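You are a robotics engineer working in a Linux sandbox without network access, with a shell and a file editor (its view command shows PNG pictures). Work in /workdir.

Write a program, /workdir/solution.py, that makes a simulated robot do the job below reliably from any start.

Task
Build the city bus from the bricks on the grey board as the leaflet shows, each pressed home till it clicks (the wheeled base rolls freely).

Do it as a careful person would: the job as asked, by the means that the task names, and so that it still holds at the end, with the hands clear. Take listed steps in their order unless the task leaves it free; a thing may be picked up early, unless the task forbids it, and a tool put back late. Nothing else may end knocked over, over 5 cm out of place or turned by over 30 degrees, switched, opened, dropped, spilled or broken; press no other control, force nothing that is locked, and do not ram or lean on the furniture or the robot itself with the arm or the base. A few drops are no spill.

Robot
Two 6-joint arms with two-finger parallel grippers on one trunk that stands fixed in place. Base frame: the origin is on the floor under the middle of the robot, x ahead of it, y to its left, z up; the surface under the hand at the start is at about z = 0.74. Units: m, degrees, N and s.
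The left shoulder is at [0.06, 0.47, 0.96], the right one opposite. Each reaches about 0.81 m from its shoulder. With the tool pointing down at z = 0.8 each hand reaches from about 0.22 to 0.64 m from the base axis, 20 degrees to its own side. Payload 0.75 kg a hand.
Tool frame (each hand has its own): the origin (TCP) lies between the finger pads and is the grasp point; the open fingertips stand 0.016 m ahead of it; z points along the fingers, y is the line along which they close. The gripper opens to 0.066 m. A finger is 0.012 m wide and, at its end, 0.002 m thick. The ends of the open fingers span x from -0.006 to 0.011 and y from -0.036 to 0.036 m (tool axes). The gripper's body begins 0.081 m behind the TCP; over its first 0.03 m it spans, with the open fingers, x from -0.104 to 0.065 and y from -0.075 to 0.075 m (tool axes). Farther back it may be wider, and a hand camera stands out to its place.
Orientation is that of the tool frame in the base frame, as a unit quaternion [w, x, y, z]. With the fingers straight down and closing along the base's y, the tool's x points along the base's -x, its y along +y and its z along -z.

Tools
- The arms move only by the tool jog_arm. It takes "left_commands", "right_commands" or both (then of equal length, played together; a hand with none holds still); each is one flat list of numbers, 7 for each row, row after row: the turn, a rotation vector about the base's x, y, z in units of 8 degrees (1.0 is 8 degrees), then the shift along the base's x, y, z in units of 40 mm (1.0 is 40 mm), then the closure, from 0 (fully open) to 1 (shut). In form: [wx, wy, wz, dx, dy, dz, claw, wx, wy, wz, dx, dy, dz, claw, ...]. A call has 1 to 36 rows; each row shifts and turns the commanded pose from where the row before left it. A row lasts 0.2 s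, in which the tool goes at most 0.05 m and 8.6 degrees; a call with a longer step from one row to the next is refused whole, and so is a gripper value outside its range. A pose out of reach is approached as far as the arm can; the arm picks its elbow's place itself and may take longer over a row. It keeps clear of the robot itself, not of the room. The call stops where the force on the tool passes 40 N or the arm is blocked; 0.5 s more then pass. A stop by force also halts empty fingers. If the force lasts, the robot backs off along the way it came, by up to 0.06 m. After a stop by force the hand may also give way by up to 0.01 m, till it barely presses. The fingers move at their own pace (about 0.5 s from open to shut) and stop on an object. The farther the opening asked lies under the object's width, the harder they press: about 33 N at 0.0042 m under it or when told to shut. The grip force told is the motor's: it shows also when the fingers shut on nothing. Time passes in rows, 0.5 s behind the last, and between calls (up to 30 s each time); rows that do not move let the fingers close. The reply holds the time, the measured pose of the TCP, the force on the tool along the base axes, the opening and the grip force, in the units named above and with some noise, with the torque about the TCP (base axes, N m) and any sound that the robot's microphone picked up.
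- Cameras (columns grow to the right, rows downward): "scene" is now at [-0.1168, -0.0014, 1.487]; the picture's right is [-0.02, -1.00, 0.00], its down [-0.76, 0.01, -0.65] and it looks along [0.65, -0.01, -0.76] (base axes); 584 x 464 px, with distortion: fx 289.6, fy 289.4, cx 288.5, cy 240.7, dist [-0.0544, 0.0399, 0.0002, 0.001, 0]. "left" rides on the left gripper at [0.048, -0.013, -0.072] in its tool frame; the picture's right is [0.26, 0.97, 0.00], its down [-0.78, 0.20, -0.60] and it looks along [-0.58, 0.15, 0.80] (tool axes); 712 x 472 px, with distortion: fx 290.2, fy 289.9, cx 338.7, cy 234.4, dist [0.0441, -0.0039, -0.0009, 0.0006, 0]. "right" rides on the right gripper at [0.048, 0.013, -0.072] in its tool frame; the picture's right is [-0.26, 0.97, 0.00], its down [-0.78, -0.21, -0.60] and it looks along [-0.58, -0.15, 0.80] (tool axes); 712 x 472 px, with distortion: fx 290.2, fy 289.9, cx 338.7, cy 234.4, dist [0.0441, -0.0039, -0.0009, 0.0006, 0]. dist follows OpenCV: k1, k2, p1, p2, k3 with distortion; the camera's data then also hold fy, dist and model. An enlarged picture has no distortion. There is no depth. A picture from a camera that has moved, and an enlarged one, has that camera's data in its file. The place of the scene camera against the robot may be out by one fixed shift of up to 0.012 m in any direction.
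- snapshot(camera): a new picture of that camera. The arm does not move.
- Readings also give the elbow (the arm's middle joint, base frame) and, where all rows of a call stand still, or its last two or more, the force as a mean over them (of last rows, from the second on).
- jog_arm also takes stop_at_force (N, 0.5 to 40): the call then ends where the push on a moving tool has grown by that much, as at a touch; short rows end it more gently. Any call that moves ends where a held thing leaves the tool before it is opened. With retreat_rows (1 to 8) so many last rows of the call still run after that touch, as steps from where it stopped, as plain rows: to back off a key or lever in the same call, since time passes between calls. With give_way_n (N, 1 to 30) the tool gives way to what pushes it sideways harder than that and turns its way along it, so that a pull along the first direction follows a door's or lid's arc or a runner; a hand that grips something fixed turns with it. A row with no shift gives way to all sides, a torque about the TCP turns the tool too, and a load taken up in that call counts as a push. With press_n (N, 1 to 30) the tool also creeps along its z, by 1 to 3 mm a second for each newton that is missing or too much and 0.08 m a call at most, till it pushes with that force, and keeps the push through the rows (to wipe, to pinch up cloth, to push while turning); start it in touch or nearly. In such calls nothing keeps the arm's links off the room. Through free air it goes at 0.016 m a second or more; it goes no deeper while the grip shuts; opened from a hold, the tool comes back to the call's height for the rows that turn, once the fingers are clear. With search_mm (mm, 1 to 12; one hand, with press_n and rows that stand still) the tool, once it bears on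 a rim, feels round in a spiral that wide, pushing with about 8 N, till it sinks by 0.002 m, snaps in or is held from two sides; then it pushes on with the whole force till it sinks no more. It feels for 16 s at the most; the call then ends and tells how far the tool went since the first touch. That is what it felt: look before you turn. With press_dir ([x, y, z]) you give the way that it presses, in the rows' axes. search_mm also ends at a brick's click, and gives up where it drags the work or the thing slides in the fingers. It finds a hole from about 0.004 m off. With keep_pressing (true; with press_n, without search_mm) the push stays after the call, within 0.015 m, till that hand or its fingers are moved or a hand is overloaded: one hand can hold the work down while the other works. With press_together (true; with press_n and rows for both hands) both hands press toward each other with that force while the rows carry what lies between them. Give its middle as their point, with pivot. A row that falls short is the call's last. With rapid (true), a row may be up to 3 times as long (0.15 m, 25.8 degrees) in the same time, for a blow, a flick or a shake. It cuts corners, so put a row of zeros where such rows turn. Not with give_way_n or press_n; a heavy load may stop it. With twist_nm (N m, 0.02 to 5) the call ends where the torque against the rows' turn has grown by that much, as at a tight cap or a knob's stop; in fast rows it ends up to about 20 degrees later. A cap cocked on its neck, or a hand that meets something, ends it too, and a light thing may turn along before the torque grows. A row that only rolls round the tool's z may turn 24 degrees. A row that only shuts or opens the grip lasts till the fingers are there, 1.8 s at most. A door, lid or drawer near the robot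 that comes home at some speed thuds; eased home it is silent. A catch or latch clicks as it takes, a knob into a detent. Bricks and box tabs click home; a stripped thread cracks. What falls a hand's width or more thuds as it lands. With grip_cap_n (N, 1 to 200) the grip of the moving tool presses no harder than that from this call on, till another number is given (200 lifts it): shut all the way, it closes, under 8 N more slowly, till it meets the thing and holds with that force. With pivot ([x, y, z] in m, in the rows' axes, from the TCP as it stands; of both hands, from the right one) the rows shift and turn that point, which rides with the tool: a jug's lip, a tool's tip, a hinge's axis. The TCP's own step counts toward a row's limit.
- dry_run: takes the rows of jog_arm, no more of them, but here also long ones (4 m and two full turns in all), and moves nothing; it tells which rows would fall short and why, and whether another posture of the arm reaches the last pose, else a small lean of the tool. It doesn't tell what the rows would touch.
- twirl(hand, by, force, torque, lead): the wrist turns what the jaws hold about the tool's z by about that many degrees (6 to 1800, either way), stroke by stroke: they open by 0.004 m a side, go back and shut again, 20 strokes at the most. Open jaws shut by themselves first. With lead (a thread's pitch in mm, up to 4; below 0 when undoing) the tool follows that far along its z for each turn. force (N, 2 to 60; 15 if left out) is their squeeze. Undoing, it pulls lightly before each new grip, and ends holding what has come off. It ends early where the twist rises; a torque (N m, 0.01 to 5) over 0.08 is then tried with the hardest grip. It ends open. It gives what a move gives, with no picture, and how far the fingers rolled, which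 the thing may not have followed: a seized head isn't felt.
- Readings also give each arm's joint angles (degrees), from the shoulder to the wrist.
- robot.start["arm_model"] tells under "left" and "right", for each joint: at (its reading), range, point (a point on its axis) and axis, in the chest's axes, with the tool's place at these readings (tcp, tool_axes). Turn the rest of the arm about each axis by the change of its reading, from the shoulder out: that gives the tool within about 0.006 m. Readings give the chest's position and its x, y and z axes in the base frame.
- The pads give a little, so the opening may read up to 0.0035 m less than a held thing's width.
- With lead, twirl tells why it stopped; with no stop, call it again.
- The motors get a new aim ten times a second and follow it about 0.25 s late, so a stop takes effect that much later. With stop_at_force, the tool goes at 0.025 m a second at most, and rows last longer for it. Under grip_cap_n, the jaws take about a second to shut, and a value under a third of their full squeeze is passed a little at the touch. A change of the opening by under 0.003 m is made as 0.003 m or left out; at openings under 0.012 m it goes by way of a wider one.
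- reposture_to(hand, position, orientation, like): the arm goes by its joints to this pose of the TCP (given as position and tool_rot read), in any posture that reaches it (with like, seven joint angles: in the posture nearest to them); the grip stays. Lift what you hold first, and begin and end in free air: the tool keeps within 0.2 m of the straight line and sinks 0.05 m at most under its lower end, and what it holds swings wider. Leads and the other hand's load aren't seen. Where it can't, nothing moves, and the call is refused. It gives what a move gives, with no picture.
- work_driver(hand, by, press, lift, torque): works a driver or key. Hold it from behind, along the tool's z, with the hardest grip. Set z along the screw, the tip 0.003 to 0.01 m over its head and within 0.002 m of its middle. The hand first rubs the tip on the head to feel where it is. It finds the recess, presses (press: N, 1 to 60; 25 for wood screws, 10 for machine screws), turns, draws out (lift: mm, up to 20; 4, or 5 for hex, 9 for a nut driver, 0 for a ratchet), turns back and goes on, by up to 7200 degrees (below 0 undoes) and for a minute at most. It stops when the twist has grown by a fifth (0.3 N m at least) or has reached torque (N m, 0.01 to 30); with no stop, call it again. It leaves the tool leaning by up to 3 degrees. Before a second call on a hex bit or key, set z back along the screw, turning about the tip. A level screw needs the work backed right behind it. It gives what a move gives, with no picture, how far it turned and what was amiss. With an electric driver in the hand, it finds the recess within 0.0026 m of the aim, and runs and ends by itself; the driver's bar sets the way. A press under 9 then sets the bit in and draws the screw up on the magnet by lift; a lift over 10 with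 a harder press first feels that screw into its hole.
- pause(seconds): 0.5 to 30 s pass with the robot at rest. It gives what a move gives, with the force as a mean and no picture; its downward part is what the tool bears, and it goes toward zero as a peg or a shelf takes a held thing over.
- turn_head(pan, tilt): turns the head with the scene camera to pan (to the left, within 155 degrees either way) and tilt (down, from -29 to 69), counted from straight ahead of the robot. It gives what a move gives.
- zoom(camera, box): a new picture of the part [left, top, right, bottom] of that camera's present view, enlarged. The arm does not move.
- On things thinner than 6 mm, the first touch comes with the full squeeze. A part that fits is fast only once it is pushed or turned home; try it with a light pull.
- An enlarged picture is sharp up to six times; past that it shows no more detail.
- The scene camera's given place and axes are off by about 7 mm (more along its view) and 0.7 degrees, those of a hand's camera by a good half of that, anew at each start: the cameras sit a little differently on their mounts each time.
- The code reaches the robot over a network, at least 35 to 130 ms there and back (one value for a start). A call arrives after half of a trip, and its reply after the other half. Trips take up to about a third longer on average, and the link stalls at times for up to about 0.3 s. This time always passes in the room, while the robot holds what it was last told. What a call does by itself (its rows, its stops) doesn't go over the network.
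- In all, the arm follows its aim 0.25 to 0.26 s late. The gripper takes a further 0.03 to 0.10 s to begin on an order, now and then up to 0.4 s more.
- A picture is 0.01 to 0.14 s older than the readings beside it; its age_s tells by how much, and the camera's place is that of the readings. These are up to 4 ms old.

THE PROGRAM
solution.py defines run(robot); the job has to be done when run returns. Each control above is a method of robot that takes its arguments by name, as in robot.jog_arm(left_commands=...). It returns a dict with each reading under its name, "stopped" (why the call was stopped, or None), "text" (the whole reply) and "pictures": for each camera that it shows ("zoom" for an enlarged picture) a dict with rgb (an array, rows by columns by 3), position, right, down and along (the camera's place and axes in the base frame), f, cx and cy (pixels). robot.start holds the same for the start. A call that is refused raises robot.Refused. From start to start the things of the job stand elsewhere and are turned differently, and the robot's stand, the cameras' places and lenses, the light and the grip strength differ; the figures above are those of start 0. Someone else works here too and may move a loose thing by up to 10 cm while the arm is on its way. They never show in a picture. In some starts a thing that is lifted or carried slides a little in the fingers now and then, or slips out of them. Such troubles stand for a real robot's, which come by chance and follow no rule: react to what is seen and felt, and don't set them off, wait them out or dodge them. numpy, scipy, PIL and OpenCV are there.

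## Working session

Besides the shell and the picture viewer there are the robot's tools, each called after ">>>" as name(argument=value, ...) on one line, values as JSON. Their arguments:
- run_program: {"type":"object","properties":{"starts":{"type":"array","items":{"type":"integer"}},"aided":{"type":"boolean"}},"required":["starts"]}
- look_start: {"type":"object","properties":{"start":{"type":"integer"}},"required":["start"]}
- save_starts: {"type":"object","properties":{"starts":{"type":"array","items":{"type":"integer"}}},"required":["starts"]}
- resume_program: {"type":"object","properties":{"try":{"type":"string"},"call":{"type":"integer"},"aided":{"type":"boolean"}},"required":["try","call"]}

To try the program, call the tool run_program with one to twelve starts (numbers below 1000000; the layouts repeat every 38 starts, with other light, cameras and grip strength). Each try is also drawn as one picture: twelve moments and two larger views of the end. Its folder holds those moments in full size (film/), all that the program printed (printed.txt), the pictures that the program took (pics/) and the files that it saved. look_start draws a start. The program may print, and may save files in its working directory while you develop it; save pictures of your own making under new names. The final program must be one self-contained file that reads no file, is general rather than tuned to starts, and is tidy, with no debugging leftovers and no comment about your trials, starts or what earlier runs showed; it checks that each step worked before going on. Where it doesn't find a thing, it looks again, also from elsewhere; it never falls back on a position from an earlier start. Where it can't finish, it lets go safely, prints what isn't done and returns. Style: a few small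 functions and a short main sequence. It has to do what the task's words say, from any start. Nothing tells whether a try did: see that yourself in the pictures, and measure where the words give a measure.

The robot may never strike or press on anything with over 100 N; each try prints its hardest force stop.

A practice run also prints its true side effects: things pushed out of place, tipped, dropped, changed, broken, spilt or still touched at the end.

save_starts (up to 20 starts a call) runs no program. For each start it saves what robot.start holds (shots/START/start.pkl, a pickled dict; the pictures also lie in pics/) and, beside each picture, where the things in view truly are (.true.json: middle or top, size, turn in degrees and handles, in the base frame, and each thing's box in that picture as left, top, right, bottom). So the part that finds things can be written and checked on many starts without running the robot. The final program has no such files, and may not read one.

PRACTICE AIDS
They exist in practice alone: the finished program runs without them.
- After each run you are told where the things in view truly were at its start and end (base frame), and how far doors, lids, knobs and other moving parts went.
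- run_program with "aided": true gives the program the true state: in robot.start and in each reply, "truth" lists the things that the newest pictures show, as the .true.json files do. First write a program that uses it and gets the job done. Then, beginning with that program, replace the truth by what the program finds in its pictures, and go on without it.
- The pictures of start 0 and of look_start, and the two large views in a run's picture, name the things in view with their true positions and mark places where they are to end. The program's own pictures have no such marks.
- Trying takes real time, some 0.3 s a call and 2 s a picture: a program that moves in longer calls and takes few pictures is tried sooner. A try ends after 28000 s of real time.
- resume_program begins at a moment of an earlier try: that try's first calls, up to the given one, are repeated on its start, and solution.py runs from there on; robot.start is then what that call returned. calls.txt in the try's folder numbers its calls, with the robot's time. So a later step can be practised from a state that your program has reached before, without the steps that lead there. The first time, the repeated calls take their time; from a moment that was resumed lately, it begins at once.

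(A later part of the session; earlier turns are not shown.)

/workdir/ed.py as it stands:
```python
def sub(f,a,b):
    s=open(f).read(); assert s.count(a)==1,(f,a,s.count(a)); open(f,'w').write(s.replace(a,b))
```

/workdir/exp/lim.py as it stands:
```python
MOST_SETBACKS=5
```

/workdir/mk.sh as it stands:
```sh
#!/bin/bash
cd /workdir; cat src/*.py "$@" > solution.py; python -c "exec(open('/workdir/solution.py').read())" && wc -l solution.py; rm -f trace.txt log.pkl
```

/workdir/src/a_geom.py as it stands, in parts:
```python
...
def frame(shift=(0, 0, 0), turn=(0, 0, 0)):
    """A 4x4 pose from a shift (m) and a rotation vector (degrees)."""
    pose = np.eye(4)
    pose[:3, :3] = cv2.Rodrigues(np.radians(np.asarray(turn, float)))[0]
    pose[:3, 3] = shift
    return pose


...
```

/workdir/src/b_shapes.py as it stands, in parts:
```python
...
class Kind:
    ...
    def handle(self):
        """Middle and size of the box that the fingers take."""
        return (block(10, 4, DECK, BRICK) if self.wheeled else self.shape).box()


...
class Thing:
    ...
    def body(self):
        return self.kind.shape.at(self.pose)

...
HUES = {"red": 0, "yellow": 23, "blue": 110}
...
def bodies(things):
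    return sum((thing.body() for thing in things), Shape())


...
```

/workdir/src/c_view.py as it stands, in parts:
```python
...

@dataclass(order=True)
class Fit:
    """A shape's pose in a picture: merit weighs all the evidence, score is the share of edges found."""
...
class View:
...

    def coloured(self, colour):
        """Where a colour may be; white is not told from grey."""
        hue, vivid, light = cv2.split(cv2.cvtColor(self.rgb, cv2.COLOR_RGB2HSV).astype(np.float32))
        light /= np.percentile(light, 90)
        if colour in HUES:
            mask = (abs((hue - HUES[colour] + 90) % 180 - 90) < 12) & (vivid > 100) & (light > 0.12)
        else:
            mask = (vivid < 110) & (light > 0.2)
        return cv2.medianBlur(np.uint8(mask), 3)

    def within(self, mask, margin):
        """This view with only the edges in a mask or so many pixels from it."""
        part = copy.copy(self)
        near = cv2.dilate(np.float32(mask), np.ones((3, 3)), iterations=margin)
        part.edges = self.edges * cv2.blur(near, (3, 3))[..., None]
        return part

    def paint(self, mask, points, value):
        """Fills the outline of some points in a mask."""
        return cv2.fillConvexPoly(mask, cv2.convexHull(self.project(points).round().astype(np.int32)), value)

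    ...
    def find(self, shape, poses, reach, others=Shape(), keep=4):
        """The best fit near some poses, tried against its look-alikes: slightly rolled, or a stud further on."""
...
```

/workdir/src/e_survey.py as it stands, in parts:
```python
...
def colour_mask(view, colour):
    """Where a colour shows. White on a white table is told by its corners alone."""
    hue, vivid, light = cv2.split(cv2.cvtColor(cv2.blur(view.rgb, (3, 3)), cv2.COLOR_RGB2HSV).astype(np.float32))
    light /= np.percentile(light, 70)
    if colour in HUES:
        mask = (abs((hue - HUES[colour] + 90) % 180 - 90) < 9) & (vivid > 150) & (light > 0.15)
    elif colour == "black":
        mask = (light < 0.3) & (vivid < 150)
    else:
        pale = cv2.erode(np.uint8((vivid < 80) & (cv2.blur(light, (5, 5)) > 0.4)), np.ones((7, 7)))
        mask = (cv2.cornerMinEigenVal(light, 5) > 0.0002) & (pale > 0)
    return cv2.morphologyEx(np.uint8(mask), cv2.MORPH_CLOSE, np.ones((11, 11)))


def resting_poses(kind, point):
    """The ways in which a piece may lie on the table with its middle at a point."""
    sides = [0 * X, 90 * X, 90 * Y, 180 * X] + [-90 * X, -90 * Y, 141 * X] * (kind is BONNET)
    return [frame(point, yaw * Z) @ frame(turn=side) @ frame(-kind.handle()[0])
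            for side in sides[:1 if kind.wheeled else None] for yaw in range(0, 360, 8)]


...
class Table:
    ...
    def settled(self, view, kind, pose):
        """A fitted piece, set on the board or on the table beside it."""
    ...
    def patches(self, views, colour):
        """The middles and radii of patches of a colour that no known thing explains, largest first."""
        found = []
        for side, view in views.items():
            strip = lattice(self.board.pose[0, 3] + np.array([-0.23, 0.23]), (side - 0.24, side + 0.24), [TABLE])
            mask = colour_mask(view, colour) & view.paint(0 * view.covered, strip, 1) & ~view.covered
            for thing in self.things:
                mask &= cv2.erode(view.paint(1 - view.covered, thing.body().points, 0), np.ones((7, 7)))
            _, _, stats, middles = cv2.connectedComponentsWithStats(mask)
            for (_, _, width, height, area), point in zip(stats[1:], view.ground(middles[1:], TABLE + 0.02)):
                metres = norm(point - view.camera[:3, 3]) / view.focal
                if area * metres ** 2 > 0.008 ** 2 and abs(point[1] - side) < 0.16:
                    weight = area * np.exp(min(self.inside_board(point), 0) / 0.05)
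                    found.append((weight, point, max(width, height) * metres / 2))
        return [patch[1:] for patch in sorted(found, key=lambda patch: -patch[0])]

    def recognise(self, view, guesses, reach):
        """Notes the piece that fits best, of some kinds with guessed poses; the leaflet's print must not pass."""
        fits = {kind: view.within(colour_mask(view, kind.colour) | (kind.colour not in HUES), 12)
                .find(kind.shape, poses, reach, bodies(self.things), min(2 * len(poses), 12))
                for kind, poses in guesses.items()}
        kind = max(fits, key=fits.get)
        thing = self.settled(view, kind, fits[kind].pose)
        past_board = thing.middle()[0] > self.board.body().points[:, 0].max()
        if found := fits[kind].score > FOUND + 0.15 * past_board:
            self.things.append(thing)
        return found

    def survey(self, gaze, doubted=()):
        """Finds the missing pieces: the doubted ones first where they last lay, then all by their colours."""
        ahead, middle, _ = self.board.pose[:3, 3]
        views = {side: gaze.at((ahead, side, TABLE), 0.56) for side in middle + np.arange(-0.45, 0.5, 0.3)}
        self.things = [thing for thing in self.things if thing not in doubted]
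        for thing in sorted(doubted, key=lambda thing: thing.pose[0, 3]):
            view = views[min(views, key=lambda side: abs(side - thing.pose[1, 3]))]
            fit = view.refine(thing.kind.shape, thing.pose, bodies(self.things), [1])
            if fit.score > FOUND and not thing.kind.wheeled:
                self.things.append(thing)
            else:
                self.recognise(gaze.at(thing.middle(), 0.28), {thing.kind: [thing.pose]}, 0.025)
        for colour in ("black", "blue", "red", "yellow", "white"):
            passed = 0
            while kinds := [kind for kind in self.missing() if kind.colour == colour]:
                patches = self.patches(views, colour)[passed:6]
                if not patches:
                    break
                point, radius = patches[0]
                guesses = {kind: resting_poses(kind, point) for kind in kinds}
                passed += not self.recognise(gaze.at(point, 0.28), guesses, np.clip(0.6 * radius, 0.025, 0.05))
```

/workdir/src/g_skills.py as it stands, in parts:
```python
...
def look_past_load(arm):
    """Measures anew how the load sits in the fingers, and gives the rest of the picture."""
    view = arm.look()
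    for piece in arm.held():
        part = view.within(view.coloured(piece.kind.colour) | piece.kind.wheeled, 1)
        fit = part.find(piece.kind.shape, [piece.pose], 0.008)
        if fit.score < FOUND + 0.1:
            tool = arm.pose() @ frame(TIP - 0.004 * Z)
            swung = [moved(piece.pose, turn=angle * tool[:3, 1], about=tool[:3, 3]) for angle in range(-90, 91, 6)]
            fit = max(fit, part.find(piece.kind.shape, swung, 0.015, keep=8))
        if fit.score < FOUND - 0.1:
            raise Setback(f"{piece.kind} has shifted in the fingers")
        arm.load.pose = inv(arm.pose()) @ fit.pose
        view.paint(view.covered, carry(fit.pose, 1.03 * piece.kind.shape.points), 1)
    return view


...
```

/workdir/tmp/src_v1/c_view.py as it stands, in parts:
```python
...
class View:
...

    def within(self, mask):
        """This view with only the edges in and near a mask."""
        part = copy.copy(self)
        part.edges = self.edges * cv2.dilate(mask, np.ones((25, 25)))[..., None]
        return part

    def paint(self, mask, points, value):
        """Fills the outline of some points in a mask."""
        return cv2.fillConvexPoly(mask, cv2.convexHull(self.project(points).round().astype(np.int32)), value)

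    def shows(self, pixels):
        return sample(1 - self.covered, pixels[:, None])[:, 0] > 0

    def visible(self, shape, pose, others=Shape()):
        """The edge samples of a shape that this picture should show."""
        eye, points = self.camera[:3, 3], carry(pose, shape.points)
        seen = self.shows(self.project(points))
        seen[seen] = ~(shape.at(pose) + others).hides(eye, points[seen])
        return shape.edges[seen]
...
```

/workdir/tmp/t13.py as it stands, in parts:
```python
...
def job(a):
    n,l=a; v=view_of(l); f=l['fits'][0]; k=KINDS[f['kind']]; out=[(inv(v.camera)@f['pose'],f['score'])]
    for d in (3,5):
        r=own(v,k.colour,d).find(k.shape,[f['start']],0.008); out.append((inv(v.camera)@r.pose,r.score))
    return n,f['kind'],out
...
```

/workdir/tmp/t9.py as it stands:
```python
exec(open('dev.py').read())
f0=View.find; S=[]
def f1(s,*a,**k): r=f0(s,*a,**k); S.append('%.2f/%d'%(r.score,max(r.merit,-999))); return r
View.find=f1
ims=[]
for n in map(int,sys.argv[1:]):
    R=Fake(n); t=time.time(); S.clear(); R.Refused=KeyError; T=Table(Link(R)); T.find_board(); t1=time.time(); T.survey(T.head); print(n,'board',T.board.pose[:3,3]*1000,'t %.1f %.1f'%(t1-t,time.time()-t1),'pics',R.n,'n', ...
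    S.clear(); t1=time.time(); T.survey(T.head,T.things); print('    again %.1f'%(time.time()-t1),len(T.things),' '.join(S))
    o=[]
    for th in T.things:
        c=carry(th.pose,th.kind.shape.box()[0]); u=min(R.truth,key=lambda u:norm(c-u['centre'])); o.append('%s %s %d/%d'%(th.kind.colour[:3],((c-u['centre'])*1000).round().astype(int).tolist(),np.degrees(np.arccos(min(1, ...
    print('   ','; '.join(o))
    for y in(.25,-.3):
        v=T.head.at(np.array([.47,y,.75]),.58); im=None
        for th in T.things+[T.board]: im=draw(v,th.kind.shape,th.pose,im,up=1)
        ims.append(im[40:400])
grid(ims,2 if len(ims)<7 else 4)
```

View /workdir/tmp/a.png

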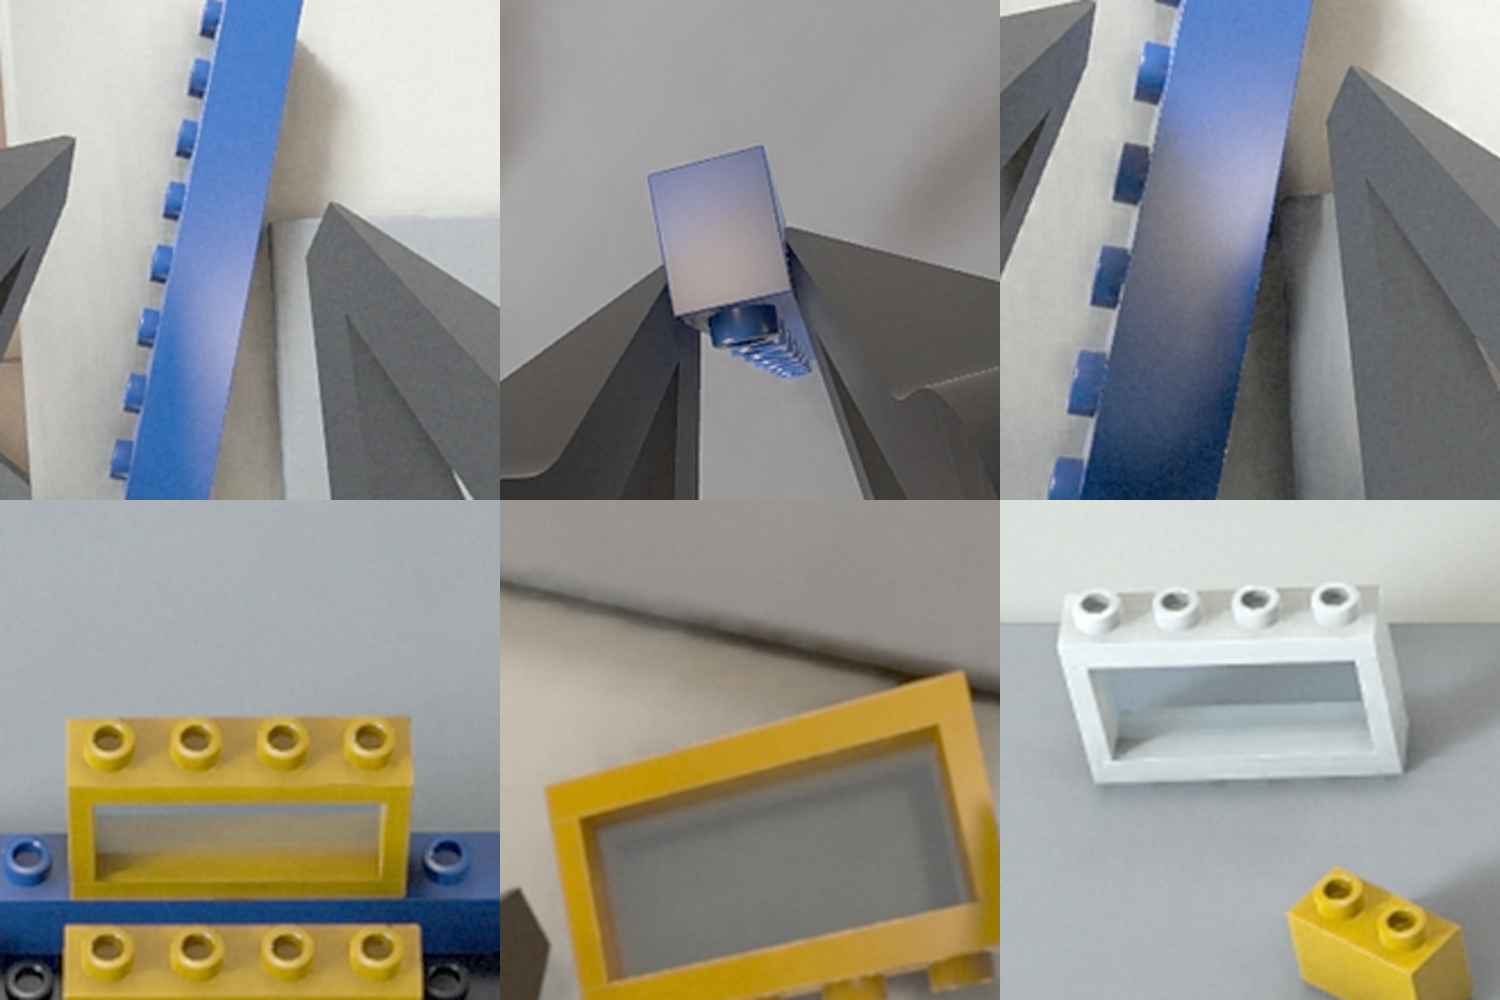

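```bash
cd /workdir && python - <<'E'
from ed import sub
s=open('src/c_view.py').read()
a,b=s.index('    def coloured'),s.index('    def paint')
open('src/c_view.py','w').write(s[:a]+'''    def within(self, mask):
        """This view with only the edges in a mask."""
        part = copy.copy(self)
        part.edges = self.edges * cv2.blur(np.float32(mask), (3, 3))[..., None]
        return part

    def favouring(self, colour):
        """This view without the edges that only things of other colours make; pale ones may be glare and stay."""
        hue, vivid, light = tints(self.rgb)
        if colour in HUES:
            own = (hue_gap(hue, colour) < 12) & (vivid > 70) & (light > 0.1)
        else:
            own = (vivid < 110) & (light > 0.3) | (colour == "black")
        other = ~own & ((vivid > 70) | (light < 0.4))
        own, other = (cv2.medianBlur(np.uint8(mask), 3) for mask in (own, other))
        return self.within(widened(own, 1) | ~widened(other, 3))

'''+s[b:])
sub('src/c_view.py','''@dataclass(order=True)
class Fit:''','''def tints(rgb):
    """Hue, saturation and the brightness against that of the picture's lighter parts."""
    hue, vivid, light = cv2.split(cv2.cvtColor(rgb, cv2.COLOR_RGB2HSV).astype(np.float32))
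    return hue, vivid, light / np.percentile(light, 70)


def hue_gap(hue, colour):
    return abs((hue - HUES[colour] + 90) % 180 - 90)


def widened(mask, pixels):
    return cv2.dilate(np.uint8(mask), np.ones((3, 3)), iterations=pixels) > 0


@dataclass(order=True)
class Fit:''')
sub('src/e_survey.py','''    hue, vivid, light = cv2.split(cv2.cvtColor(cv2.blur(view.rgb, (3, 3)), cv2.COLOR_RGB2HSV).astype(np.float32))
    light /= np.percentile(light, 70)
''','''    hue, vivid, light = tints(cv2.blur(view.rgb, (3, 3)))
''')
sub('src/e_survey.py','(abs((hue - HUES[colour] + 90) % 180 - 90) < 9)','(hue_gap(hue, colour) < 9)')
sub('src/e_survey.py','''    """The ways in which a piece may lie on the table with its middle at a point."""''','''    """For each side that a piece may lie on, its poses with its middle at a point."""''')
sub('src/e_survey.py','''    return [frame(point, yaw * Z) @ frame(turn=side) @ frame(-kind.handle()[0])
            for side in sides[:1 if kind.wheeled else None] for yaw in range(0, 360, 8)]''','''    return [[frame(point, yaw * Z) @ frame(turn=side) @ frame(-kind.handle()[0])
             for yaw in range(0, 360 // (1 if side.sum() % 180 else len(kind.turns)), 6)]
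            for side in sides[:1 if kind.wheeled else None]]''')
sub('src/e_survey.py','''        """Notes the piece that fits best, of some kinds with guessed poses; the leaflet's print must not pass."""
        fits = {kind: view.within(colour_mask(view, kind.colour) | (kind.colour not in HUES), 12)
                .find(kind.shape, poses, reach, bodies(self.things), min(2 * len(poses), 12))
                for kind, poses in guesses.items()}
        kind = max(fits, key=fits.get)
        thing = self.settled(view, kind, fits[kind].pose)
''','''        """Notes the piece that fits best, of some guesses (kind, poses); the leaflet's print must not pass."""
        colour, others = guesses[0][0].colour, bodies(self.things)
        part = view.within(widened(colour_mask(view, colour), 12)) if colour in HUES else view
        fit, kind = max(((part.find(kind.shape, poses, reach, others, min(2 * len(poses), 5 + 7 * kind.wheeled)), kind)
                         for kind, poses in guesses), key=lambda match: match[0])
        thing = self.settled(view, kind, fit.pose)
''')
sub('src/e_survey.py','found := fits[kind].score','found := fit.score')
sub('src/e_survey.py','{thing.kind: [thing.pose]}','[(thing.kind, [thing.pose])]')
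sub('src/e_survey.py','{kind: resting_poses(kind, point) for kind in kinds}','[(kind, poses) for kind in set(kinds) for poses in resting_poses(kind, point)]')
sub('src/e_survey.py','mask &= cv2.erode(view.paint(1 - view.covered, thing.body().points, 0), np.ones((7, 7)))','mask &= ~widened(view.paint(0 * mask, thing.body().points, 1), 3)')
sub('src/g_skills.py','view.within(view.coloured(piece.kind.colour) | piece.kind.wheeled, 1)','view.favouring(piece.kind.colour)')
sub('tmp/t13.py','r=own(v,k.colour,d).find','r=(own(v,k.colour,d) if d==3 else v.favouring(k.colour)).find')
sub('tmp/t9.py',"'n',len(T.things),' '.join(S))","'n',len(T.things))")
E
OMP_NUM_THREADS=1 python tmp/t13.py 014_start6 014_start12 | cut -c1-150; export OMP_NUM_THREADS=1; (python tmp/t9.py 18 6 12 1| cut -c1-330 > tmp/o1) & python tmp/t9.py 10 11 19 13| cut -c1-330; wait; cat tmp/o1
```

```text
start6 119 5 blue  | m[-0. -0. -0.1] j[0. 0.3] 0.74 | m[-0.  0.1 -0.1] j[0. 0.1] 0.75 | m[-0. -0. -0.1] j[0. 0.2] 0.75
start6 187 4 blue  | m[ 0.1 -0.9 -0.3] j[0.1 0.1] 0.74 | m[ 0.1 -0.6 -0.2] j[0.1 0.4] 0.74 | m[ 0.1 -0.9 -0.3] j[0.1 0.2] 0.75
     [0.1 0.1 0.  0.2]
     [0.  0.  0.5 1. ]
     [ 0.   0.  -0.   0.3]
start6 219 4 red  | m[ 0.  0. -0.2] j[0. 0.1] 0.78 | m[ 0.  0. -0.3] j[0. 0.1] 0.77 | m[ 0.  0. -0.3] j[0. 0.1] 0.78
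start6 289 9 yellow  | m[-0.7 -3.8 -7.1] j[0.3 1.8] 0.70 | m[-0.5 -5.2 -7.4] j[0.2 1.9] 0.76 | m[-0.5 -4.9 -7.3] j[0.2 2.1] 0.74
     [ 0.3  1.7 -0.1  0.8  0.9  2.3  2.7  1.6  4.7]
     [ 0.  -0.3 -0.2 -0.5 -0.3 -0.1 -0.2  0.1  4.5]
     [ 0.1 -0.3 -0.2  0.7 -0.1 -0.1  0.   0.2  4.7]
start6 364 16 yellow  | m[-0.1 -0.1 0.1] j[0. 0.2] 0.76 | m[-0. -0.1 0. ] j[0. 0.2] 0.77 | m[-0.1 -0.1 0.1] j[0. 0.3] 0.76
start12 66 4 blue  | m[-0. 0. -0.] j[0.1 0.3] 0.82 | m[ 0.  0.1 -0.1] j[0.1 0.3] 0.83 | m[-0.  0.1 -0. ] j[0.1 0.2] 0.83
start12 168 13 blue  | m[ 0.1 -0. -0.1] j[0.1 0.1] 0.83 | m[ 0.1 0.1 -0.1] j[0.1 0. ] 0.83 | m[ 0.1 0. -0.1] j[0.1 0.1] 0.83
start12 228 12 red  | m[0. 0. 0.] j[0. 0.] 0.85 | m[ 0.  0. -0.1] j[0. 0.] 0.85 | m[ 0. 0. -0.] j[0. 0.] 0.85
start12 277 4 yellow  | m[-0.1 -0.1 0. ] j[0.1 0.2] 0.85 | m[-0.3 0.1 -0.1] j[0.4 0.1] 0.87 | m[-0.2 -0. -0.1] j[0.3 0.3] 0.85
start12 338 22 yellow  | m[ 0.5 -2.2 -4.5] j[0.3 1.3] 0.81 | m[ 0.4 -1.5 -4.7] j[0.1 0.7] 0.83 | m[ 0.4 -1.5 -4.7] j[0.2 0.7] 0.83
     [-0.2 -2.3 -0.5 -0.4 -2.3 -2.2 -0.6 -2.1 -0.5 -0.2 -2.2 -0.6 -1.8 -0.7 -1.6 -1.4  1.2  1.   1.3  1.2  1.1  1.1]
     [ 0.  -0.4 -0.4 -0.3 -0.2 -0.3 -0.2 -0.2 -0.2 -0.2 -0.3 -0.5 -0.2 -0.5 -0.2 -1.2  1.3  1.3  1.3  1.4  1.3  1.4]
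     [-0.  -0.4 -0.4 -0.3 -0.2 -0.3 -0.3 -0.2 -0.2 -0.6 -0.3 -0.5 -0.2 -0.6 -0.3 -1.2  1.3  1.3  1.3  1.4  1.3  1.4]
10 board [559.22 -11.61 746.  ] t 1.5 75.1 pics 16 n 11
    again 1.0 11 0.71/737
    red [20, 10, 0] 8/8; yel [20, 13, -1] 20/21; blu [23, -1, 0] 0/0; red [24, -3, 0] 6/6; yel [23, 9, 0] 0/0; red [24, 2, 0] 0/0; blu [25, 10, 0] 0/0; yel [28, -2, 0] 0/0; whi [29, 13, 0] 0/0; whi [28, 16, 0] 0/0; bla [30, 1, 0] 0/0
11 board [483.61  36.74 746.  ] t 1.2 50.3 pics 16 n 11
    again 1.0 11 0.73/757
    red [-1, -2, 0] 7/8; blu [0, 4, 0] 0/0; blu [1, -2, 0] 0/0; yel [0, -4, 0] 0/0; red [0, -1, 0] 0/0; yel [0, 4, 0] 90/90; red [0, 3, 0] 0/0; yel [1, 2, 0] 0/0; whi [1, 3, 0] 0/0; bla [2, -2, 0] 0/0; whi [2, 3, 0] 0/0
19 board [417.33  41.8  746.  ] t 1.2 52.9 pics 16 n 11
    again 1.1 11 0.71/749
    yel [-7, 13, 0] 90/90; yel [-11, 18, 0] 0/0; whi [-6, 10, 0] 0/0; blu [-8, 11, 0] 0/0; red [-13, 19, 0] 0/0; blu [-15, 21, 0] 0/0; whi [-10, 11, 0] 0/0; red [-13, 17, 0] 0/0; bla [-16, 17, 0] 0/0; yel [-12, 12, 0] 0/0; red [-12, 9, 0] 0/0
13 board [ 405.56 -106.41  746.  ] t 1.2 48.5 pics 16 n 11
    again 1.0 11 0.66/640
    whi [6, -1, 0] 0/0; yel [7, -1, 0] 0/0; blu [7, -1, 0] 0/0; red [7, -1, -1] 4/5; red [7, -1, 0] 0/0; yel [7, -1, 0] 0/0; whi [7, 0, 0] 0/0; yel [7, -1, 0] 0/0; red [6, -1, 0] 0/0; bla [6, -1, 0] 0/0; blu [6, -1, 0] 0/0
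18 board [536.39 -12.67 746.  ] t 1.6 75.5 pics 16 n 11
    again 1.0 11 0.71/724
    yel [4, 0, 0] 0/0; blu [4, 2, 0] 0/0; whi [3, 9, 0] 0/0; bla [7, -3, -3] 0/3; red [5, 1, 0] 0/0; yel [4, 9, 0] 90/90; blu [5, 8, 0] 0/0; yel [6, 6, 0] 0/0; red [6, 3, 0] 0/0; whi [6, 8, 0] 0/0; red [5, 8, 0] 0/0
6 board [542.87 -17.48 746.  ] t 1.1 49.4 pics 16 n 11
    again 1.0 11 0.71/720
    red [19, 7, 0] 0/0; blu [17, 0, 0] 0/0; blu [20, 11, 0] 0/0; yel [18, 0, 0] 90/90; red [18, 2, 0] 0/0; red [19, 1, 0] 0/0; whi [21, 10, 0] 0/0; yel [21, 7, 0] 0/0; yel [23, 8, 0] 0/0; whi [25, 10, 0] 0/0; bla [22, 2, 0] 0/0
12 board [474.82 -76.1  746.  ] t 1.1 52.4 pics 16 n 11
    again 1.0 11 0.67/660
    blu [-11, -1, 0] 90/90; blu [-12, 0, 0] 0/0; whi [-12, -1, 0] 0/0; red [-12, 0, 0] 0/0; red [-12, 1, 0] 0/0; yel [-11, 0, 0] 0/0; yel [-13, -1, 0] 0/0; whi [-12, 0, 0] 0/0; yel [-12, 0, 0] 0/0; red [-13, -1, 0] 0/0; bla [-13, 1, 0] 0/0
1 board [489.59 -51.83 746.  ] t 1.1 50.8 pics 16 n 11
    again 1.1 11 0.72/763
    blu [4, 16, 0] 0/0; blu [8, 16, 0] 0/0; yel [9, 17, 0] 0/0; whi [3, 16, 0] 0/0; red [7, 17, 0] 0/0; red [8, 18, 0] 0/0; whi [3, 16, 0] 0/0; yel [5, 17, 0] 0/0; bla [7, 19, 0] 0/0; yel [2, 17, 0] 0/0; red [2, 18, 0] 0/0
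```

```bash
cd /workdir && ./mk.sh exp/dbg.py exp/lim.py
```

```text
1383 solution.py
```

>>> run_program(starts=[6,10,12,8,18,19], aided=true)

```text
start 6: the program ran to its end; ended at 1204 s after 700 calls; force stops 1, the hardest at 40 N; side effects: none; picture: runs/015_start6/film.png
truly, at the start (base frame, m): black wheeled base middle [0.643, -0.27, 0.764], turned -93.0 degrees; blue one-by-eight brick middle [0.397, -0.356, 0.758], turned -177.0 degrees; blue one-by-eight brick middle [0.429, 0.4, 0.752], turned -18.0 degrees; red two-by-four sloped brick middle [0.448, -0.192, 0.758], turned 179.0 degrees; yellow one-by-four window frame middle [0.455, -0.442, 0.748], turned -150.0 degrees; yellow one-by-four window frame middle [0.498, 0.129, 0.767], turned 12.0 degrees; white one-by-four window frame middle [0.635, 0.237, 0.767], turned -87.0 degrees; white one-by-four window frame middle [0.483, 0.28, 0.767], turned -30.0 degrees; red four-by-four building plate middle [0.393, 0.226, 0.751], turned -2.0 degrees; red four-by-four building plate middle [0.461, -0.286, 0.751], turned -87.0 degrees; yellow one-by-two brick middle [0.568, 0.201, 0.758], turned -122.0 degrees; building board middle [0.523, -0.023, 0.743], turned -90.0 degrees; toy wheel middle [0.606, -0.203, 0.76], turned to 0.0 degrees (shut 0.0, open 360.0); toy wheel middle [0.6, -0.333, 0.76], turned to 0.0 degrees (shut 0.0, open 360.0); toy wheel middle [0.686, -0.206, 0.76], turned to 0.0 degrees (shut 0.0, open 360.0)
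truly, at the end (base frame, m): black wheeled base middle [0.54, -0.285, 0.764], turned -74.0 degrees; blue one-by-eight brick middle [0.521, -0.307, 0.79], turned -74.0 degrees; blue one-by-eight brick middle [0.567, -0.294, 0.79], turned 106.0 degrees; red two-by-four sloped brick middle [0.522, -0.223, 0.79], turned 106.0 degrees; yellow one-by-four window frame middle [0.521, -0.307, 0.819], turned -74.0 degrees; yellow one-by-four window frame middle [0.567, -0.294, 0.819], turned -74.0 degrees; white one-by-four window frame middle [0.559, -0.354, 0.819], turned -164.0 degrees; white one-by-four window frame middle [0.529, -0.246, 0.819], turned -164.0 degrees; red four-by-four building plate middle [0.535, -0.269, 0.841], turned -74.0 degrees; red four-by-four building plate middle [0.553, -0.331, 0.841], turned -164.0 degrees; yellow one-by-two brick middle [0.529, -0.246, 0.854], turned -164.0 degrees; toy wheel middle [0.519, -0.358, 0.76], turned to 1.3 degrees (shut 0.0, open 360.0); toy wheel middle [0.483, -0.233, 0.76], turned to -7.9 degrees (shut 0.0, open 360.0); toy wheel middle [0.561, -0.211, 0.76], turned to 1.2 degrees (shut 0.0, open 360.0)
truly, parts that move: toy wheel turns from 0 (shut) to 360 (open) degrees: 0 at the start, 0 to 0 on the way, 0 at the end; toy wheel turns from 0 (shut) to 360 (open) degrees: 0 at the start, 0 to 0 on the way, 0 at the end; toy wheel turns from 0 (shut) to 360 (open) degrees: 0 at the start, 0 to 0 on the way, 0 at the end; toy wheel turns from 0 (shut) to 360 (open) degrees: 0 at the start, 0 to 0 on the way, 0 at the end; toy wheel turns from 0 (shut) to 360 (open) degrees: 1.2 at the start, 1.2 to 1.2 on the way, 1.2 at the end; toy wheel turns from 0 (shut) to 360 (open) degrees: 0.9 at the start, 0.9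 to 0.9 on the way, 0.9 at the end; toy wheel turns from 0 (shut) to 360 (open) degrees: 0 at the start, 0 to 0 on the way, 0 at the end; toy wheel turns from 0 (shut) to 360 (open) degrees: 1.2 at the start, 1.2 to 1.2 on the way, 1.2 at the end
The bus is built, and every piece has clicked home.
calls 700 real 1778 cpu 316

start 10: the program ran to its end; ended at 1148 s after 607 calls; force stops 0; side effects: none; picture: runs/015_start10/film.png
truly, at the start (base frame, m): black wheeled base middle [0.623, -0.239, 0.764], turned -3.0 degrees; blue one-by-eight brick middle [0.402, -0.296, 0.758], turned -33.0 degrees; blue one-by-eight brick middle [0.494, 0.187, 0.758], turned -90.0 degrees; red two-by-four sloped brick middle [0.458, -0.188, 0.758], turned 179.0 degrees; yellow one-by-four window frame middle [0.541, -0.35, 0.767], turned -16.0 degrees; yellow one-by-four window frame middle [0.45, 0.15, 0.767], turned -90.0 degrees; white one-by-four window frame middle [0.607, 0.249, 0.767], turned -168.0 degrees; white one-by-four window frame middle [0.612, 0.329, 0.767], turned -149.0 degrees; red four-by-four building plate middle [0.374, 0.203, 0.751], turned -70.0 degrees; red four-by-four building plate middle [0.446, -0.413, 0.75], turned -148.0 degrees; yellow one-by-two brick middle [0.376, 0.357, 0.757], turned -175.0 degrees; building board middle [0.535, -0.02, 0.743], turned -90.0 degrees; toy wheel middle [0.56, -0.196, 0.76], turned to -0.0 degrees (shut 0.0, open 360.0); toy wheel middle [0.556, -0.276, 0.76], turned to -0.0 degrees (shut 0.0, open 360.0); toy wheel middle [0.69, -0.202, 0.76], turned to -0.0 degrees (shut 0.0, open 360.0); toy wheel middle [0.686, -0.282, 0.76], turned to -0.0 degrees (shut 0.0, open 360.0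)
truly, at the end (base frame, m): black wheeled base middle [0.538, -0.286, 0.764], turned -60.0 degrees; blue one-by-eight brick middle [0.551, -0.26, 0.79], turned -60.0 degrees; blue one-by-eight brick middle [0.509, -0.284, 0.79], turned 120.0 degrees; red two-by-four sloped brick middle [0.57, -0.341, 0.79], turned -60.0 degrees; yellow one-by-four window frame middle [0.55, -0.26, 0.819], turned -60.0 degrees; yellow one-by-four window frame middle [0.509, -0.284, 0.819], turned 120.0 degrees; white one-by-four window frame middle [0.558, -0.321, 0.818], turned 30.0 degrees; white one-by-four window frame middle [0.502, -0.224, 0.818], turned 30.0 degrees; red four-by-four building plate middle [0.452, -0.12, 0.751], turned -3.0 degrees; red four-by-four building plate middle [0.511, -0.245, 0.845], turned -154.0 degrees; yellow one-by-two brick middle [0.376, 0.357, 0.757], turned -175.0 degrees; toy wheel middle [0.536, -0.362, 0.76], turned to 11.8 degrees (shut 0.0, open 360.0); toy wheel middle [0.471, -0.25, 0.76], turned to 11.6 degrees (shut 0.0, open 360.0)
truly, parts that move: toy wheel turns from 0 (shut) to 360 (open) degrees: -0 at the start, -0 to -0 on the way, 0 at the end; toy wheel turns from 0 (shut) to 360 (open) degrees: -0 at the start, -0 to 0.5 on the way, 0.5 at the end; toy wheel turns from 0 (shut) to 360 (open) degrees: -0 at the start, -0 to -0 on the way, 0 at the end; toy wheel turns from 0 (shut) to 360 (open) degrees: -0 at the start, -0 to 0.7 on the way, 0.7 at the end; toy wheel turns from 0 (shut) to 360 (open) degrees: 0.2 at the start, 0.2 to 0.2 on the way, 0.2 at the end; toy wheel turns from 0 (shut) to 360 (open) degrees: -0.3 at the start, -0.3 to -0.3 on the way, -0.3 at the end; toy wheel turns from 0 (shut) to 360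 (open) degrees: 0.5 at the start, 0.5 to 0.5 on the way, 0.5 at the end; toy wheel turns from 0 (shut) to 360 (open) degrees: 0.2 at the start, 0.2 to 0.2 on the way, 0.2 at the end
Setback: the right arm was stopped: stopped in row 22 (right hand): the held thing left the tool; the commanded pose is now the measured one.
Setback: the right hand came down on something.
Setback: the right hand came down on something.
Setback: the right hand came down on something.
Setback: the right arm was stopped: stopped in row 10 (right hand): the held thing left the tool; the commanded pose is now the measured one.
Not done: the red 4x4 plate is not on the bus; the red 4x4 plate is not on the bus; the yellow 1x2 brick is not on the bus; the bus is not seen standing as built.
calls 607 real 1676 cpu 316

start 12: the program ran to its end; ended at 1189 s after 633 calls; force stops 0; side effects: none; picture: runs/015_start12/film.png
truly, at the start (base frame, m): black wheeled base middle [0.569, -0.316, 0.764], turned -50.0 degrees; blue one-by-eight brick middle [0.35, -0.27, 0.758], turned -92.0 degrees; blue one-by-eight brick middle [0.327, 0.304, 0.748], turned -106.0 degrees; red two-by-four sloped brick middle [0.406, -0.241, 0.758], turned 177.0 degrees; yellow one-by-four window frame middle [0.435, -0.352, 0.767], turned 171.0 degrees; yellow one-by-four window frame middle [0.492, 0.069, 0.767], turned 162.0 degrees; white one-by-four window frame middle [0.372, 0.133, 0.767], turned 177.0 degrees; white one-by-four window frame middle [0.479, 0.165, 0.767], turned 143.0 degrees; red four-by-four building plate middle [0.543, 0.291, 0.751], turned 19.0 degrees; red four-by-four building plate middle [0.417, -0.424, 0.751], turned 165.0 degrees; yellow one-by-two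 brick middle [0.448, 0.268, 0.758], turned 7.0 degrees; building board middle [0.488, -0.076, 0.743], turned -92.0 degrees; toy wheel middle [0.496, -0.291, 0.76], turned to -0.0 degrees (shut 0.0, open 360.0)
truly, at the end (base frame, m): black wheeled base middle [0.576, -0.213, 0.764], turned -90.0 degrees; blue one-by-eight brick middle [0.552, -0.229, 0.79], turned -90.0 degrees; blue one-by-eight brick middle [0.6, -0.229, 0.79], turned -90.0 degrees; red two-by-four sloped brick middle [0.577, -0.149, 0.79], turned 90.0 degrees; yellow one-by-four window frame middle [0.552, -0.229, 0.818], turned -90.0 degrees; yellow one-by-four window frame middle [0.6, -0.229, 0.819], turned 90.0 degrees; white one-by-four window frame middle [0.577, -0.173, 0.818], turned 0.0 degrees; white one-by-four window frame middle [0.576, -0.285, 0.818], turned 0.0 degrees; red four-by-four building plate middle [0.439, -0.105, 0.751], turned -91.0 degrees; red four-by-four building plate middle [0.558, -0.257, 0.845], turned 14.0 degrees; yellow one-by-two brick middle [0.448, 0.267, 0.758], turned 7.0 degrees; toy wheel middle [0.536, -0.278, 0.76], turned to -502.9 degrees (shut 0.0, open 360.0); toy wheel middle [0.616, -0.278, 0.76], turned to -501.0 degrees (shut 0.0, open 360.0); toy wheel middle [0.537, -0.148, 0.76], turned to -497.8 degrees (shut 0.0, open 360.0)
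truly, parts that move: toy wheel turns from 0 (shut) to 360 (open) degrees: -0 at the start, -0 to -0 on the way, -0 at the end; toy wheel turns from 0 (shut) to 360 (open) degrees: -0 at the start, -0 to 0.7 on the way, 0.7 at the end; toy wheel turns from 0 (shut) to 360 (open) degrees: 0 at the start, -3.2 to 0 on the way, -1.7 at the end; toy wheel turns from 0 (shut) to 360 (open) degrees: 0 at the start, -1.8 to 0 on the way, -1.8 at the end; toy wheel turns from 0 (shut) to 360 (open) degrees: 0 at the start, 0 to 0.1 on the way, 0.1 at the end; toy wheel turns from 0 (shut) to 360 (open) degrees: 0.1 at the start, 0.1 to 0.1 on the way, 0.1 at the end; toy wheel turns from 0 (shut) to 360 (open) degrees: -0 at the start, -0 to -0 on the way, -0 at the end; toy wheel turns from 0 (shut) to 360 (open) degrees: -3.3 at the start, -3.3 to -3.3 on the way, -3.3 at the end
Setback: the yellow window sits askew in the fingers.
Setback: the right arm was stopped: stopped in row 5 (right hand): the held thing left the tool; the commanded pose is now the measured one.
Setback: the right hand came down on something.
Setback: the black wheeled base is not where it was.
Setback: the black wheeled base is not where it was.
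Not done: the red 4x4 plate is not on the bus; the red 4x4 plate is not on the bus; the yellow 1x2 brick is not on the bus; the bus is not seen standing as built.
calls 633 real 1801 cpu 391

start 8: the program ran to its end; ended at 1064 s after 600 calls; force stops 0; side effects: none; picture: runs/015_start8/film.png
truly, at the start (base frame, m): black wheeled base middle [0.527, -0.419, 0.764], turned -128.0 degrees; blue one-by-eight brick middle [0.303, -0.318, 0.758], turned -90.0 degrees; blue one-by-eight brick middle [0.458, 0.084, 0.758], turned 101.0 degrees; red two-by-four sloped brick middle [0.373, -0.286, 0.758], turned 43.0 degrees; yellow one-by-four window frame middle [0.374, -0.382, 0.767], turned 154.0 degrees; yellow one-by-four window frame middle [0.404, 0.034, 0.767], turned -71.0 degrees; white one-by-four window frame middle [0.331, 0.312, 0.761], turned 32.0 degrees; white one-by-four window frame middle [0.419, 0.295, 0.761], turned -65.0 degrees; red four-by-four building plate middle [0.498, 0.256, 0.751], turned -79.0 degrees; red four-by-four building plate middle [0.368, -0.518, 0.749], turned -86.0 degrees; yellow one-by-two brick middle [0.533, 0.121, 0.758], turned -75.0 degrees; building board middle [0.435, -0.12, 0.743], turned -90.0 degrees; toy wheel middle [0.535, -0.343, 0.76], turned to 0.0 degrees (shut 0.0, open 360.0); toy wheel middle [0.455, -0.446, 0.76], turned to 0.0 degrees (shut 0.0, open 360.0)
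truly, at the end (base frame, m): black wheeled base middle [0.48, -0.211, 0.764], turned -60.0 degrees; blue one-by-eight brick middle [0.467, -0.237, 0.79], turned -60.0 degrees; blue one-by-eight brick middle [0.509, -0.213, 0.79], turned 120.0 degrees; red two-by-four sloped brick middle [0.448, -0.156, 0.79], turned 120.0 degrees; yellow one-by-four window frame middle [0.467, -0.237, 0.818], turned -60.0 degrees; yellow one-by-four window frame middle [0.509, -0.213, 0.818], turned -60.0 degrees; white one-by-four window frame middle [0.46, -0.176, 0.818], turned -150.0 degrees; white one-by-four window frame middle [0.516, -0.273, 0.818], turned -150.0 degrees; red four-by-four building plate middle [0.472, -0.197, 0.841], turned 30.0 degrees; red four-by-four building plate middle [0.504, -0.252, 0.841], turned 120.0 degrees; yellow one-by-two brick middle [0.46, -0.176, 0.854], turned -150.0 degrees; toy wheel middle [0.478, -0.287, 0.76], turned to 18.3 degrees (shut 0.0, open 360.0); toy wheel middle [0.412, -0.175, 0.76], turned to 7.2 degrees (shut 0.0, open 360.0); toy wheel middle [0.482, -0.134, 0.76], turned to 4.8 degrees (shut 0.0, open 360.0); building board middle [0.435, -0.12, 0.743], turned -90.0 degrees
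truly, parts that move: toy wheel turns from 0 (shut) to 360 (open) degrees: 0 at the start, 0 to 0 on the way, 0 at the end; toy wheel turns from 0 (shut) to 360 (open) degrees: 0 at the start, 0 to 3.6 on the way, 3.5 at the end; toy wheel turns from 0 (shut) to 360 (open) degrees: 0 at the start, 0 to 0 on the way, 0 at the end; toy wheel turns from 0 (shut) to 360 (open) degrees: 0 at the start, 0 to 0 on the way, 0 at the end; toy wheel turns from 0 (shut) to 360 (open) degrees: 3.7 at the start, 3.7 to 3.7 on the way, 3.7 at the end; toy wheel turns from 0 (shut) to 360 (open) degrees: 0 at the start, 0 to 0 on the way, 0 at the end; toy wheel turns from 0 (shut) to 360 (open) degrees: 3.3 at the start, 3.3 to 3.4 on the way, 3.4 at the end; toy wheel turns from 0 (shut) to 360 (open) degrees: 4.2 at the start, 4.2 to 4.2 on the way, 4.2 at the end
Setback: the fingers do not get round the blue 1x8 brick.
The bus is built, and every piece has clicked home.
calls 600 real 1633 cpu 317

start 18: the program ran to its end; ended at 1686 s after 988 calls; force stops 3, the hardest at 42 N; side effects: none; picture: runs/015_start18/film.png
truly, at the start (base frame, m): black wheeled base middle [0.443, -0.428, 0.761], turned 32.0 degrees; blue one-by-eight brick middle [0.4, -0.218, 0.758], turned -90.0 degrees; blue one-by-eight brick middle [0.548, 0.238, 0.758], turned -83.0 degrees; red two-by-four sloped brick middle [0.609, -0.162, 0.758], turned -165.0 degrees; yellow one-by-four window frame middle [0.39, -0.315, 0.767], turned -158.0 degrees; yellow one-by-four window frame middle [0.584, 0.129, 0.767], turned -141.0 degrees; white one-by-four window frame middle [0.406, 0.316, 0.767], turned 148.0 degrees; white one-by-four window frame middle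 [0.638, 0.226, 0.767], turned -92.0 degrees; red four-by-four building plate middle [0.663, 0.33, 0.751], turned -20.0 degrees; red four-by-four building plate middle [0.516, -0.288, 0.751], turned -82.0 degrees; yellow one-by-two brick middle [0.521, 0.383, 0.748], turned 39.0 degrees; building board middle [0.533, -0.02, 0.743], turned -90.0 degrees; toy wheel middle [0.477, -0.36, 0.76], turned to 11.9 degrees (shut 0.0, open 360.0); toy wheel middle [0.367, -0.428, 0.754], turned to -2.7 degrees (shut 0.0, open 360.0); toy wheel middle [0.409, -0.496, 0.754], turned to -0.6 degrees (shut 0.0, open 360.0)
truly, at the end (base frame, m): black wheeled base middle [0.526, -0.294, 0.764], turned 104.0 degrees; blue one-by-eight brick middle [0.507, -0.315, 0.79], turned -76.0 degrees; blue one-by-eight brick middle [0.553, -0.304, 0.79], turned -76.0 degrees; red two-by-four sloped brick middle [0.511, -0.232, 0.79], turned 104.0 degrees; yellow one-by-four window frame middle [0.506, -0.315, 0.818], turned -76.0 degrees; yellow one-by-four window frame middle [0.553, -0.304, 0.819], turned -76.0 degrees; white one-by-four window frame middle [0.516, -0.255, 0.818], turned -166.0 degrees; white one-by-four window frame middle [0.543, -0.364, 0.819], turned -166.0 degrees; red four-by-four building plate middle [0.522, -0.278, 0.841], turned -166.0 degrees; red four-by-four building plate middle [0.537, -0.341, 0.841], turned -76.0 degrees; yellow one-by-two brick middle [0.516, -0.255, 0.854], turned -166.0 degrees; toy wheel middle [0.503, -0.367, 0.76], turned to -66.2 degrees (shut 0.0, open 360.0); toy wheel middle [0.472, -0.24, 0.76], turned to -61.3 degrees (shut 0.0, open 360.0); toy wheel middle [0.55, -0.221, 0.76], turned to -45.3 degrees (shut 0.0, open 360.0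)
truly, parts that move: toy wheel turns from 0 (shut) to 360 (open) degrees: 11.9 at the start, 11.9 to 12 on the way, 12 at the end; toy wheel turns from 0 (shut) to 360 (open) degrees: -2.7 at the start, -2.7 to -2.6 on the way, -2.6 at the end; toy wheel turns from 0 (shut) to 360 (open) degrees: -0.6 at the start, -0.6 to -0.3 on the way, -0.3 at the end; toy wheel turns from 0 (shut) to 360 (open) degrees: -1.7 at the start, -1.7 to -1.7 on the way, -1.7 at the end; toy wheel turns from 0 (shut) to 360 (open) degrees: -1.7 at the start, -1.7 to -1.7 on the way, -1.7 at the end; toy wheel turns from 0 (shut) to 360 (open) degrees: 9.8 at the start, 9.8 to 9.8 on the way, 9.8 at the end; toy wheel turns from 0 (shut) to 360 (open) degrees: -0.5 at the start, -0.5 to -0.5 on the way, -0.5 at the end; toy wheel turns from 0 (shut) to 360 (open) degrees: -2.6 at the start, -2.6 to -2.6 on the way, -2.6 at the end
Setback: the black wheeled base is not where it was.
Setback: the fingers do not get round the yellow window.
The bus is built, and every piece has clicked home.
calls 988 real 2491 cpu 471

start 19: the program ran to its end; ended at 975 s after 538 calls; force stops 0; side effects: none; picture: runs/015_start19/film.png
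truly, at the start (base frame, m): black wheeled base middle [0.497, -0.234, 0.764], turned 175.0 degrees; blue one-by-eight brick middle [0.385, -0.35, 0.758], turned 160.0 degrees; blue one-by-eight brick middle [0.345, 0.334, 0.758], turned -15.0 degrees; red two-by-four sloped brick middle [0.408, -0.119, 0.758], turned 111.0 degrees; yellow one-by-four window frame middle [0.292, -0.205, 0.767], turned 87.0 degrees; yellow one-by-four window frame middle [0.493, 0.178, 0.767], turned -70.0 degrees; white one-by-four window frame middle [0.319, 0.465, 0.761], turned 132.0 degrees; white one-by-four window frame middle [0.405, 0.247, 0.767], turned -78.0 degrees; red four-by-four building plate middle [0.55, 0.284, 0.751], turned 30.0 degrees; red four-by-four building plate middle [0.357, -0.248, 0.751], turned 127.0 degrees; yellow one-by-two brick middle [0.269, 0.278, 0.748], turned -87.0 degrees; building board middle [0.429, 0.027, 0.743], turned -92.0 degrees; toy wheel middle [0.435, -0.189, 0.76], turned to 0.0 degrees (shut 0.0, open 360.0); toy wheel middle [0.429, -0.269, 0.76], turned to 0.0 degrees (shut 0.0, open 360.0); toy wheel middle [0.565, -0.2, 0.76], turned to 0.0 degrees (shut 0.0, open 360.0)
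truly, at the end (base frame, m): black wheeled base middle [0.513, -0.247, 0.764], turned 87.0 degrees; blue one-by-eight brick middle [0.488, -0.261, 0.79], turned -93.0 degrees; blue one-by-eight brick middle [0.536, -0.264, 0.79], turned -93.0 degrees; red two-by-four sloped brick middle [0.516, -0.183, 0.79], turned 87.0 degrees; yellow one-by-four window frame middle [0.488, -0.261, 0.819], turned 87.0 degrees; yellow one-by-four window frame middle [0.536, -0.264, 0.819], turned -93.0 degrees; white one-by-four window frame middle [0.509, -0.319, 0.818], turned -3.0 degrees; white one-by-four window frame middle [0.515, -0.207, 0.819], turned 177.0 degrees; red four-by-four building plate middle [0.502, -0.218, 0.845], turned -180.0 degrees; red four-by-four building plate middle [0.51, -0.295, 0.841], turned 87.0 degrees; yellow one-by-two brick middle [0.269, 0.278, 0.748], turned -87.0 degrees; toy wheel middle [0.469, -0.309, 0.76], turned to -36.3 degrees (shut 0.0, open 360.0); toy wheel middle [0.476, -0.18, 0.76], turned to 10.5 degrees (shut 0.0, open 360.0)
truly, parts that move: toy wheel turns from 0 (shut) to 360 (open) degrees: 0 at the start, 0 to 0.1 on the way, 0.1 at the end; toy wheel turns from 0 (shut) to 360 (open) degrees: 0 at the start, -0.2 to 0 on the way, -0.2 at the end; toy wheel turns from 0 (shut) to 360 (open) degrees: 0 at the start, 0 to 0.1 on the way, 0.1 at the end; toy wheel turns from 0 (shut) to 360 (open) degrees: 0 at the start, -0.2 to 0 on the way, -0.2 at the end; toy wheel turns from 0 (shut) to 360 (open) degrees: 0.4 at the start, 0.4 to 0.4 on the way, 0.4 at the end; toy wheel turns from 0 (shut) to 360 (open) degrees: 2.7 at the start, 2.7 to 2.7 on the way, 2.7 at the end; toy wheel turns from 0 (shut) to 360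 (open) degrees: -0.3 at the start, -0.3 to -0.3 on the way, -0.3 at the end; toy wheel turns from 0 (shut) to 360 (open) degrees: 0.1 at the start, 0.1 to 0.1 on the way, 0.1 at the end
Setback: the right arm was stopped: stopped in row 8 (right hand): the held thing left the tool; the commanded pose is now the measured one.
Setback: zoom was refused: 475.0 is not a number from 0 to 472.
Setback: zoom was refused: 475.0 is not a number from 0 to 472.
Setback: zoom was refused: 475.0 is not a number from 0 to 472.
Setback: zoom was refused: 475.0 is not a number from 0 to 472.
Not done: the red 4x4 plate is not on the bus; the yellow 1x2 brick is not on the bus.
calls 534 real 1458 cpu 302
```

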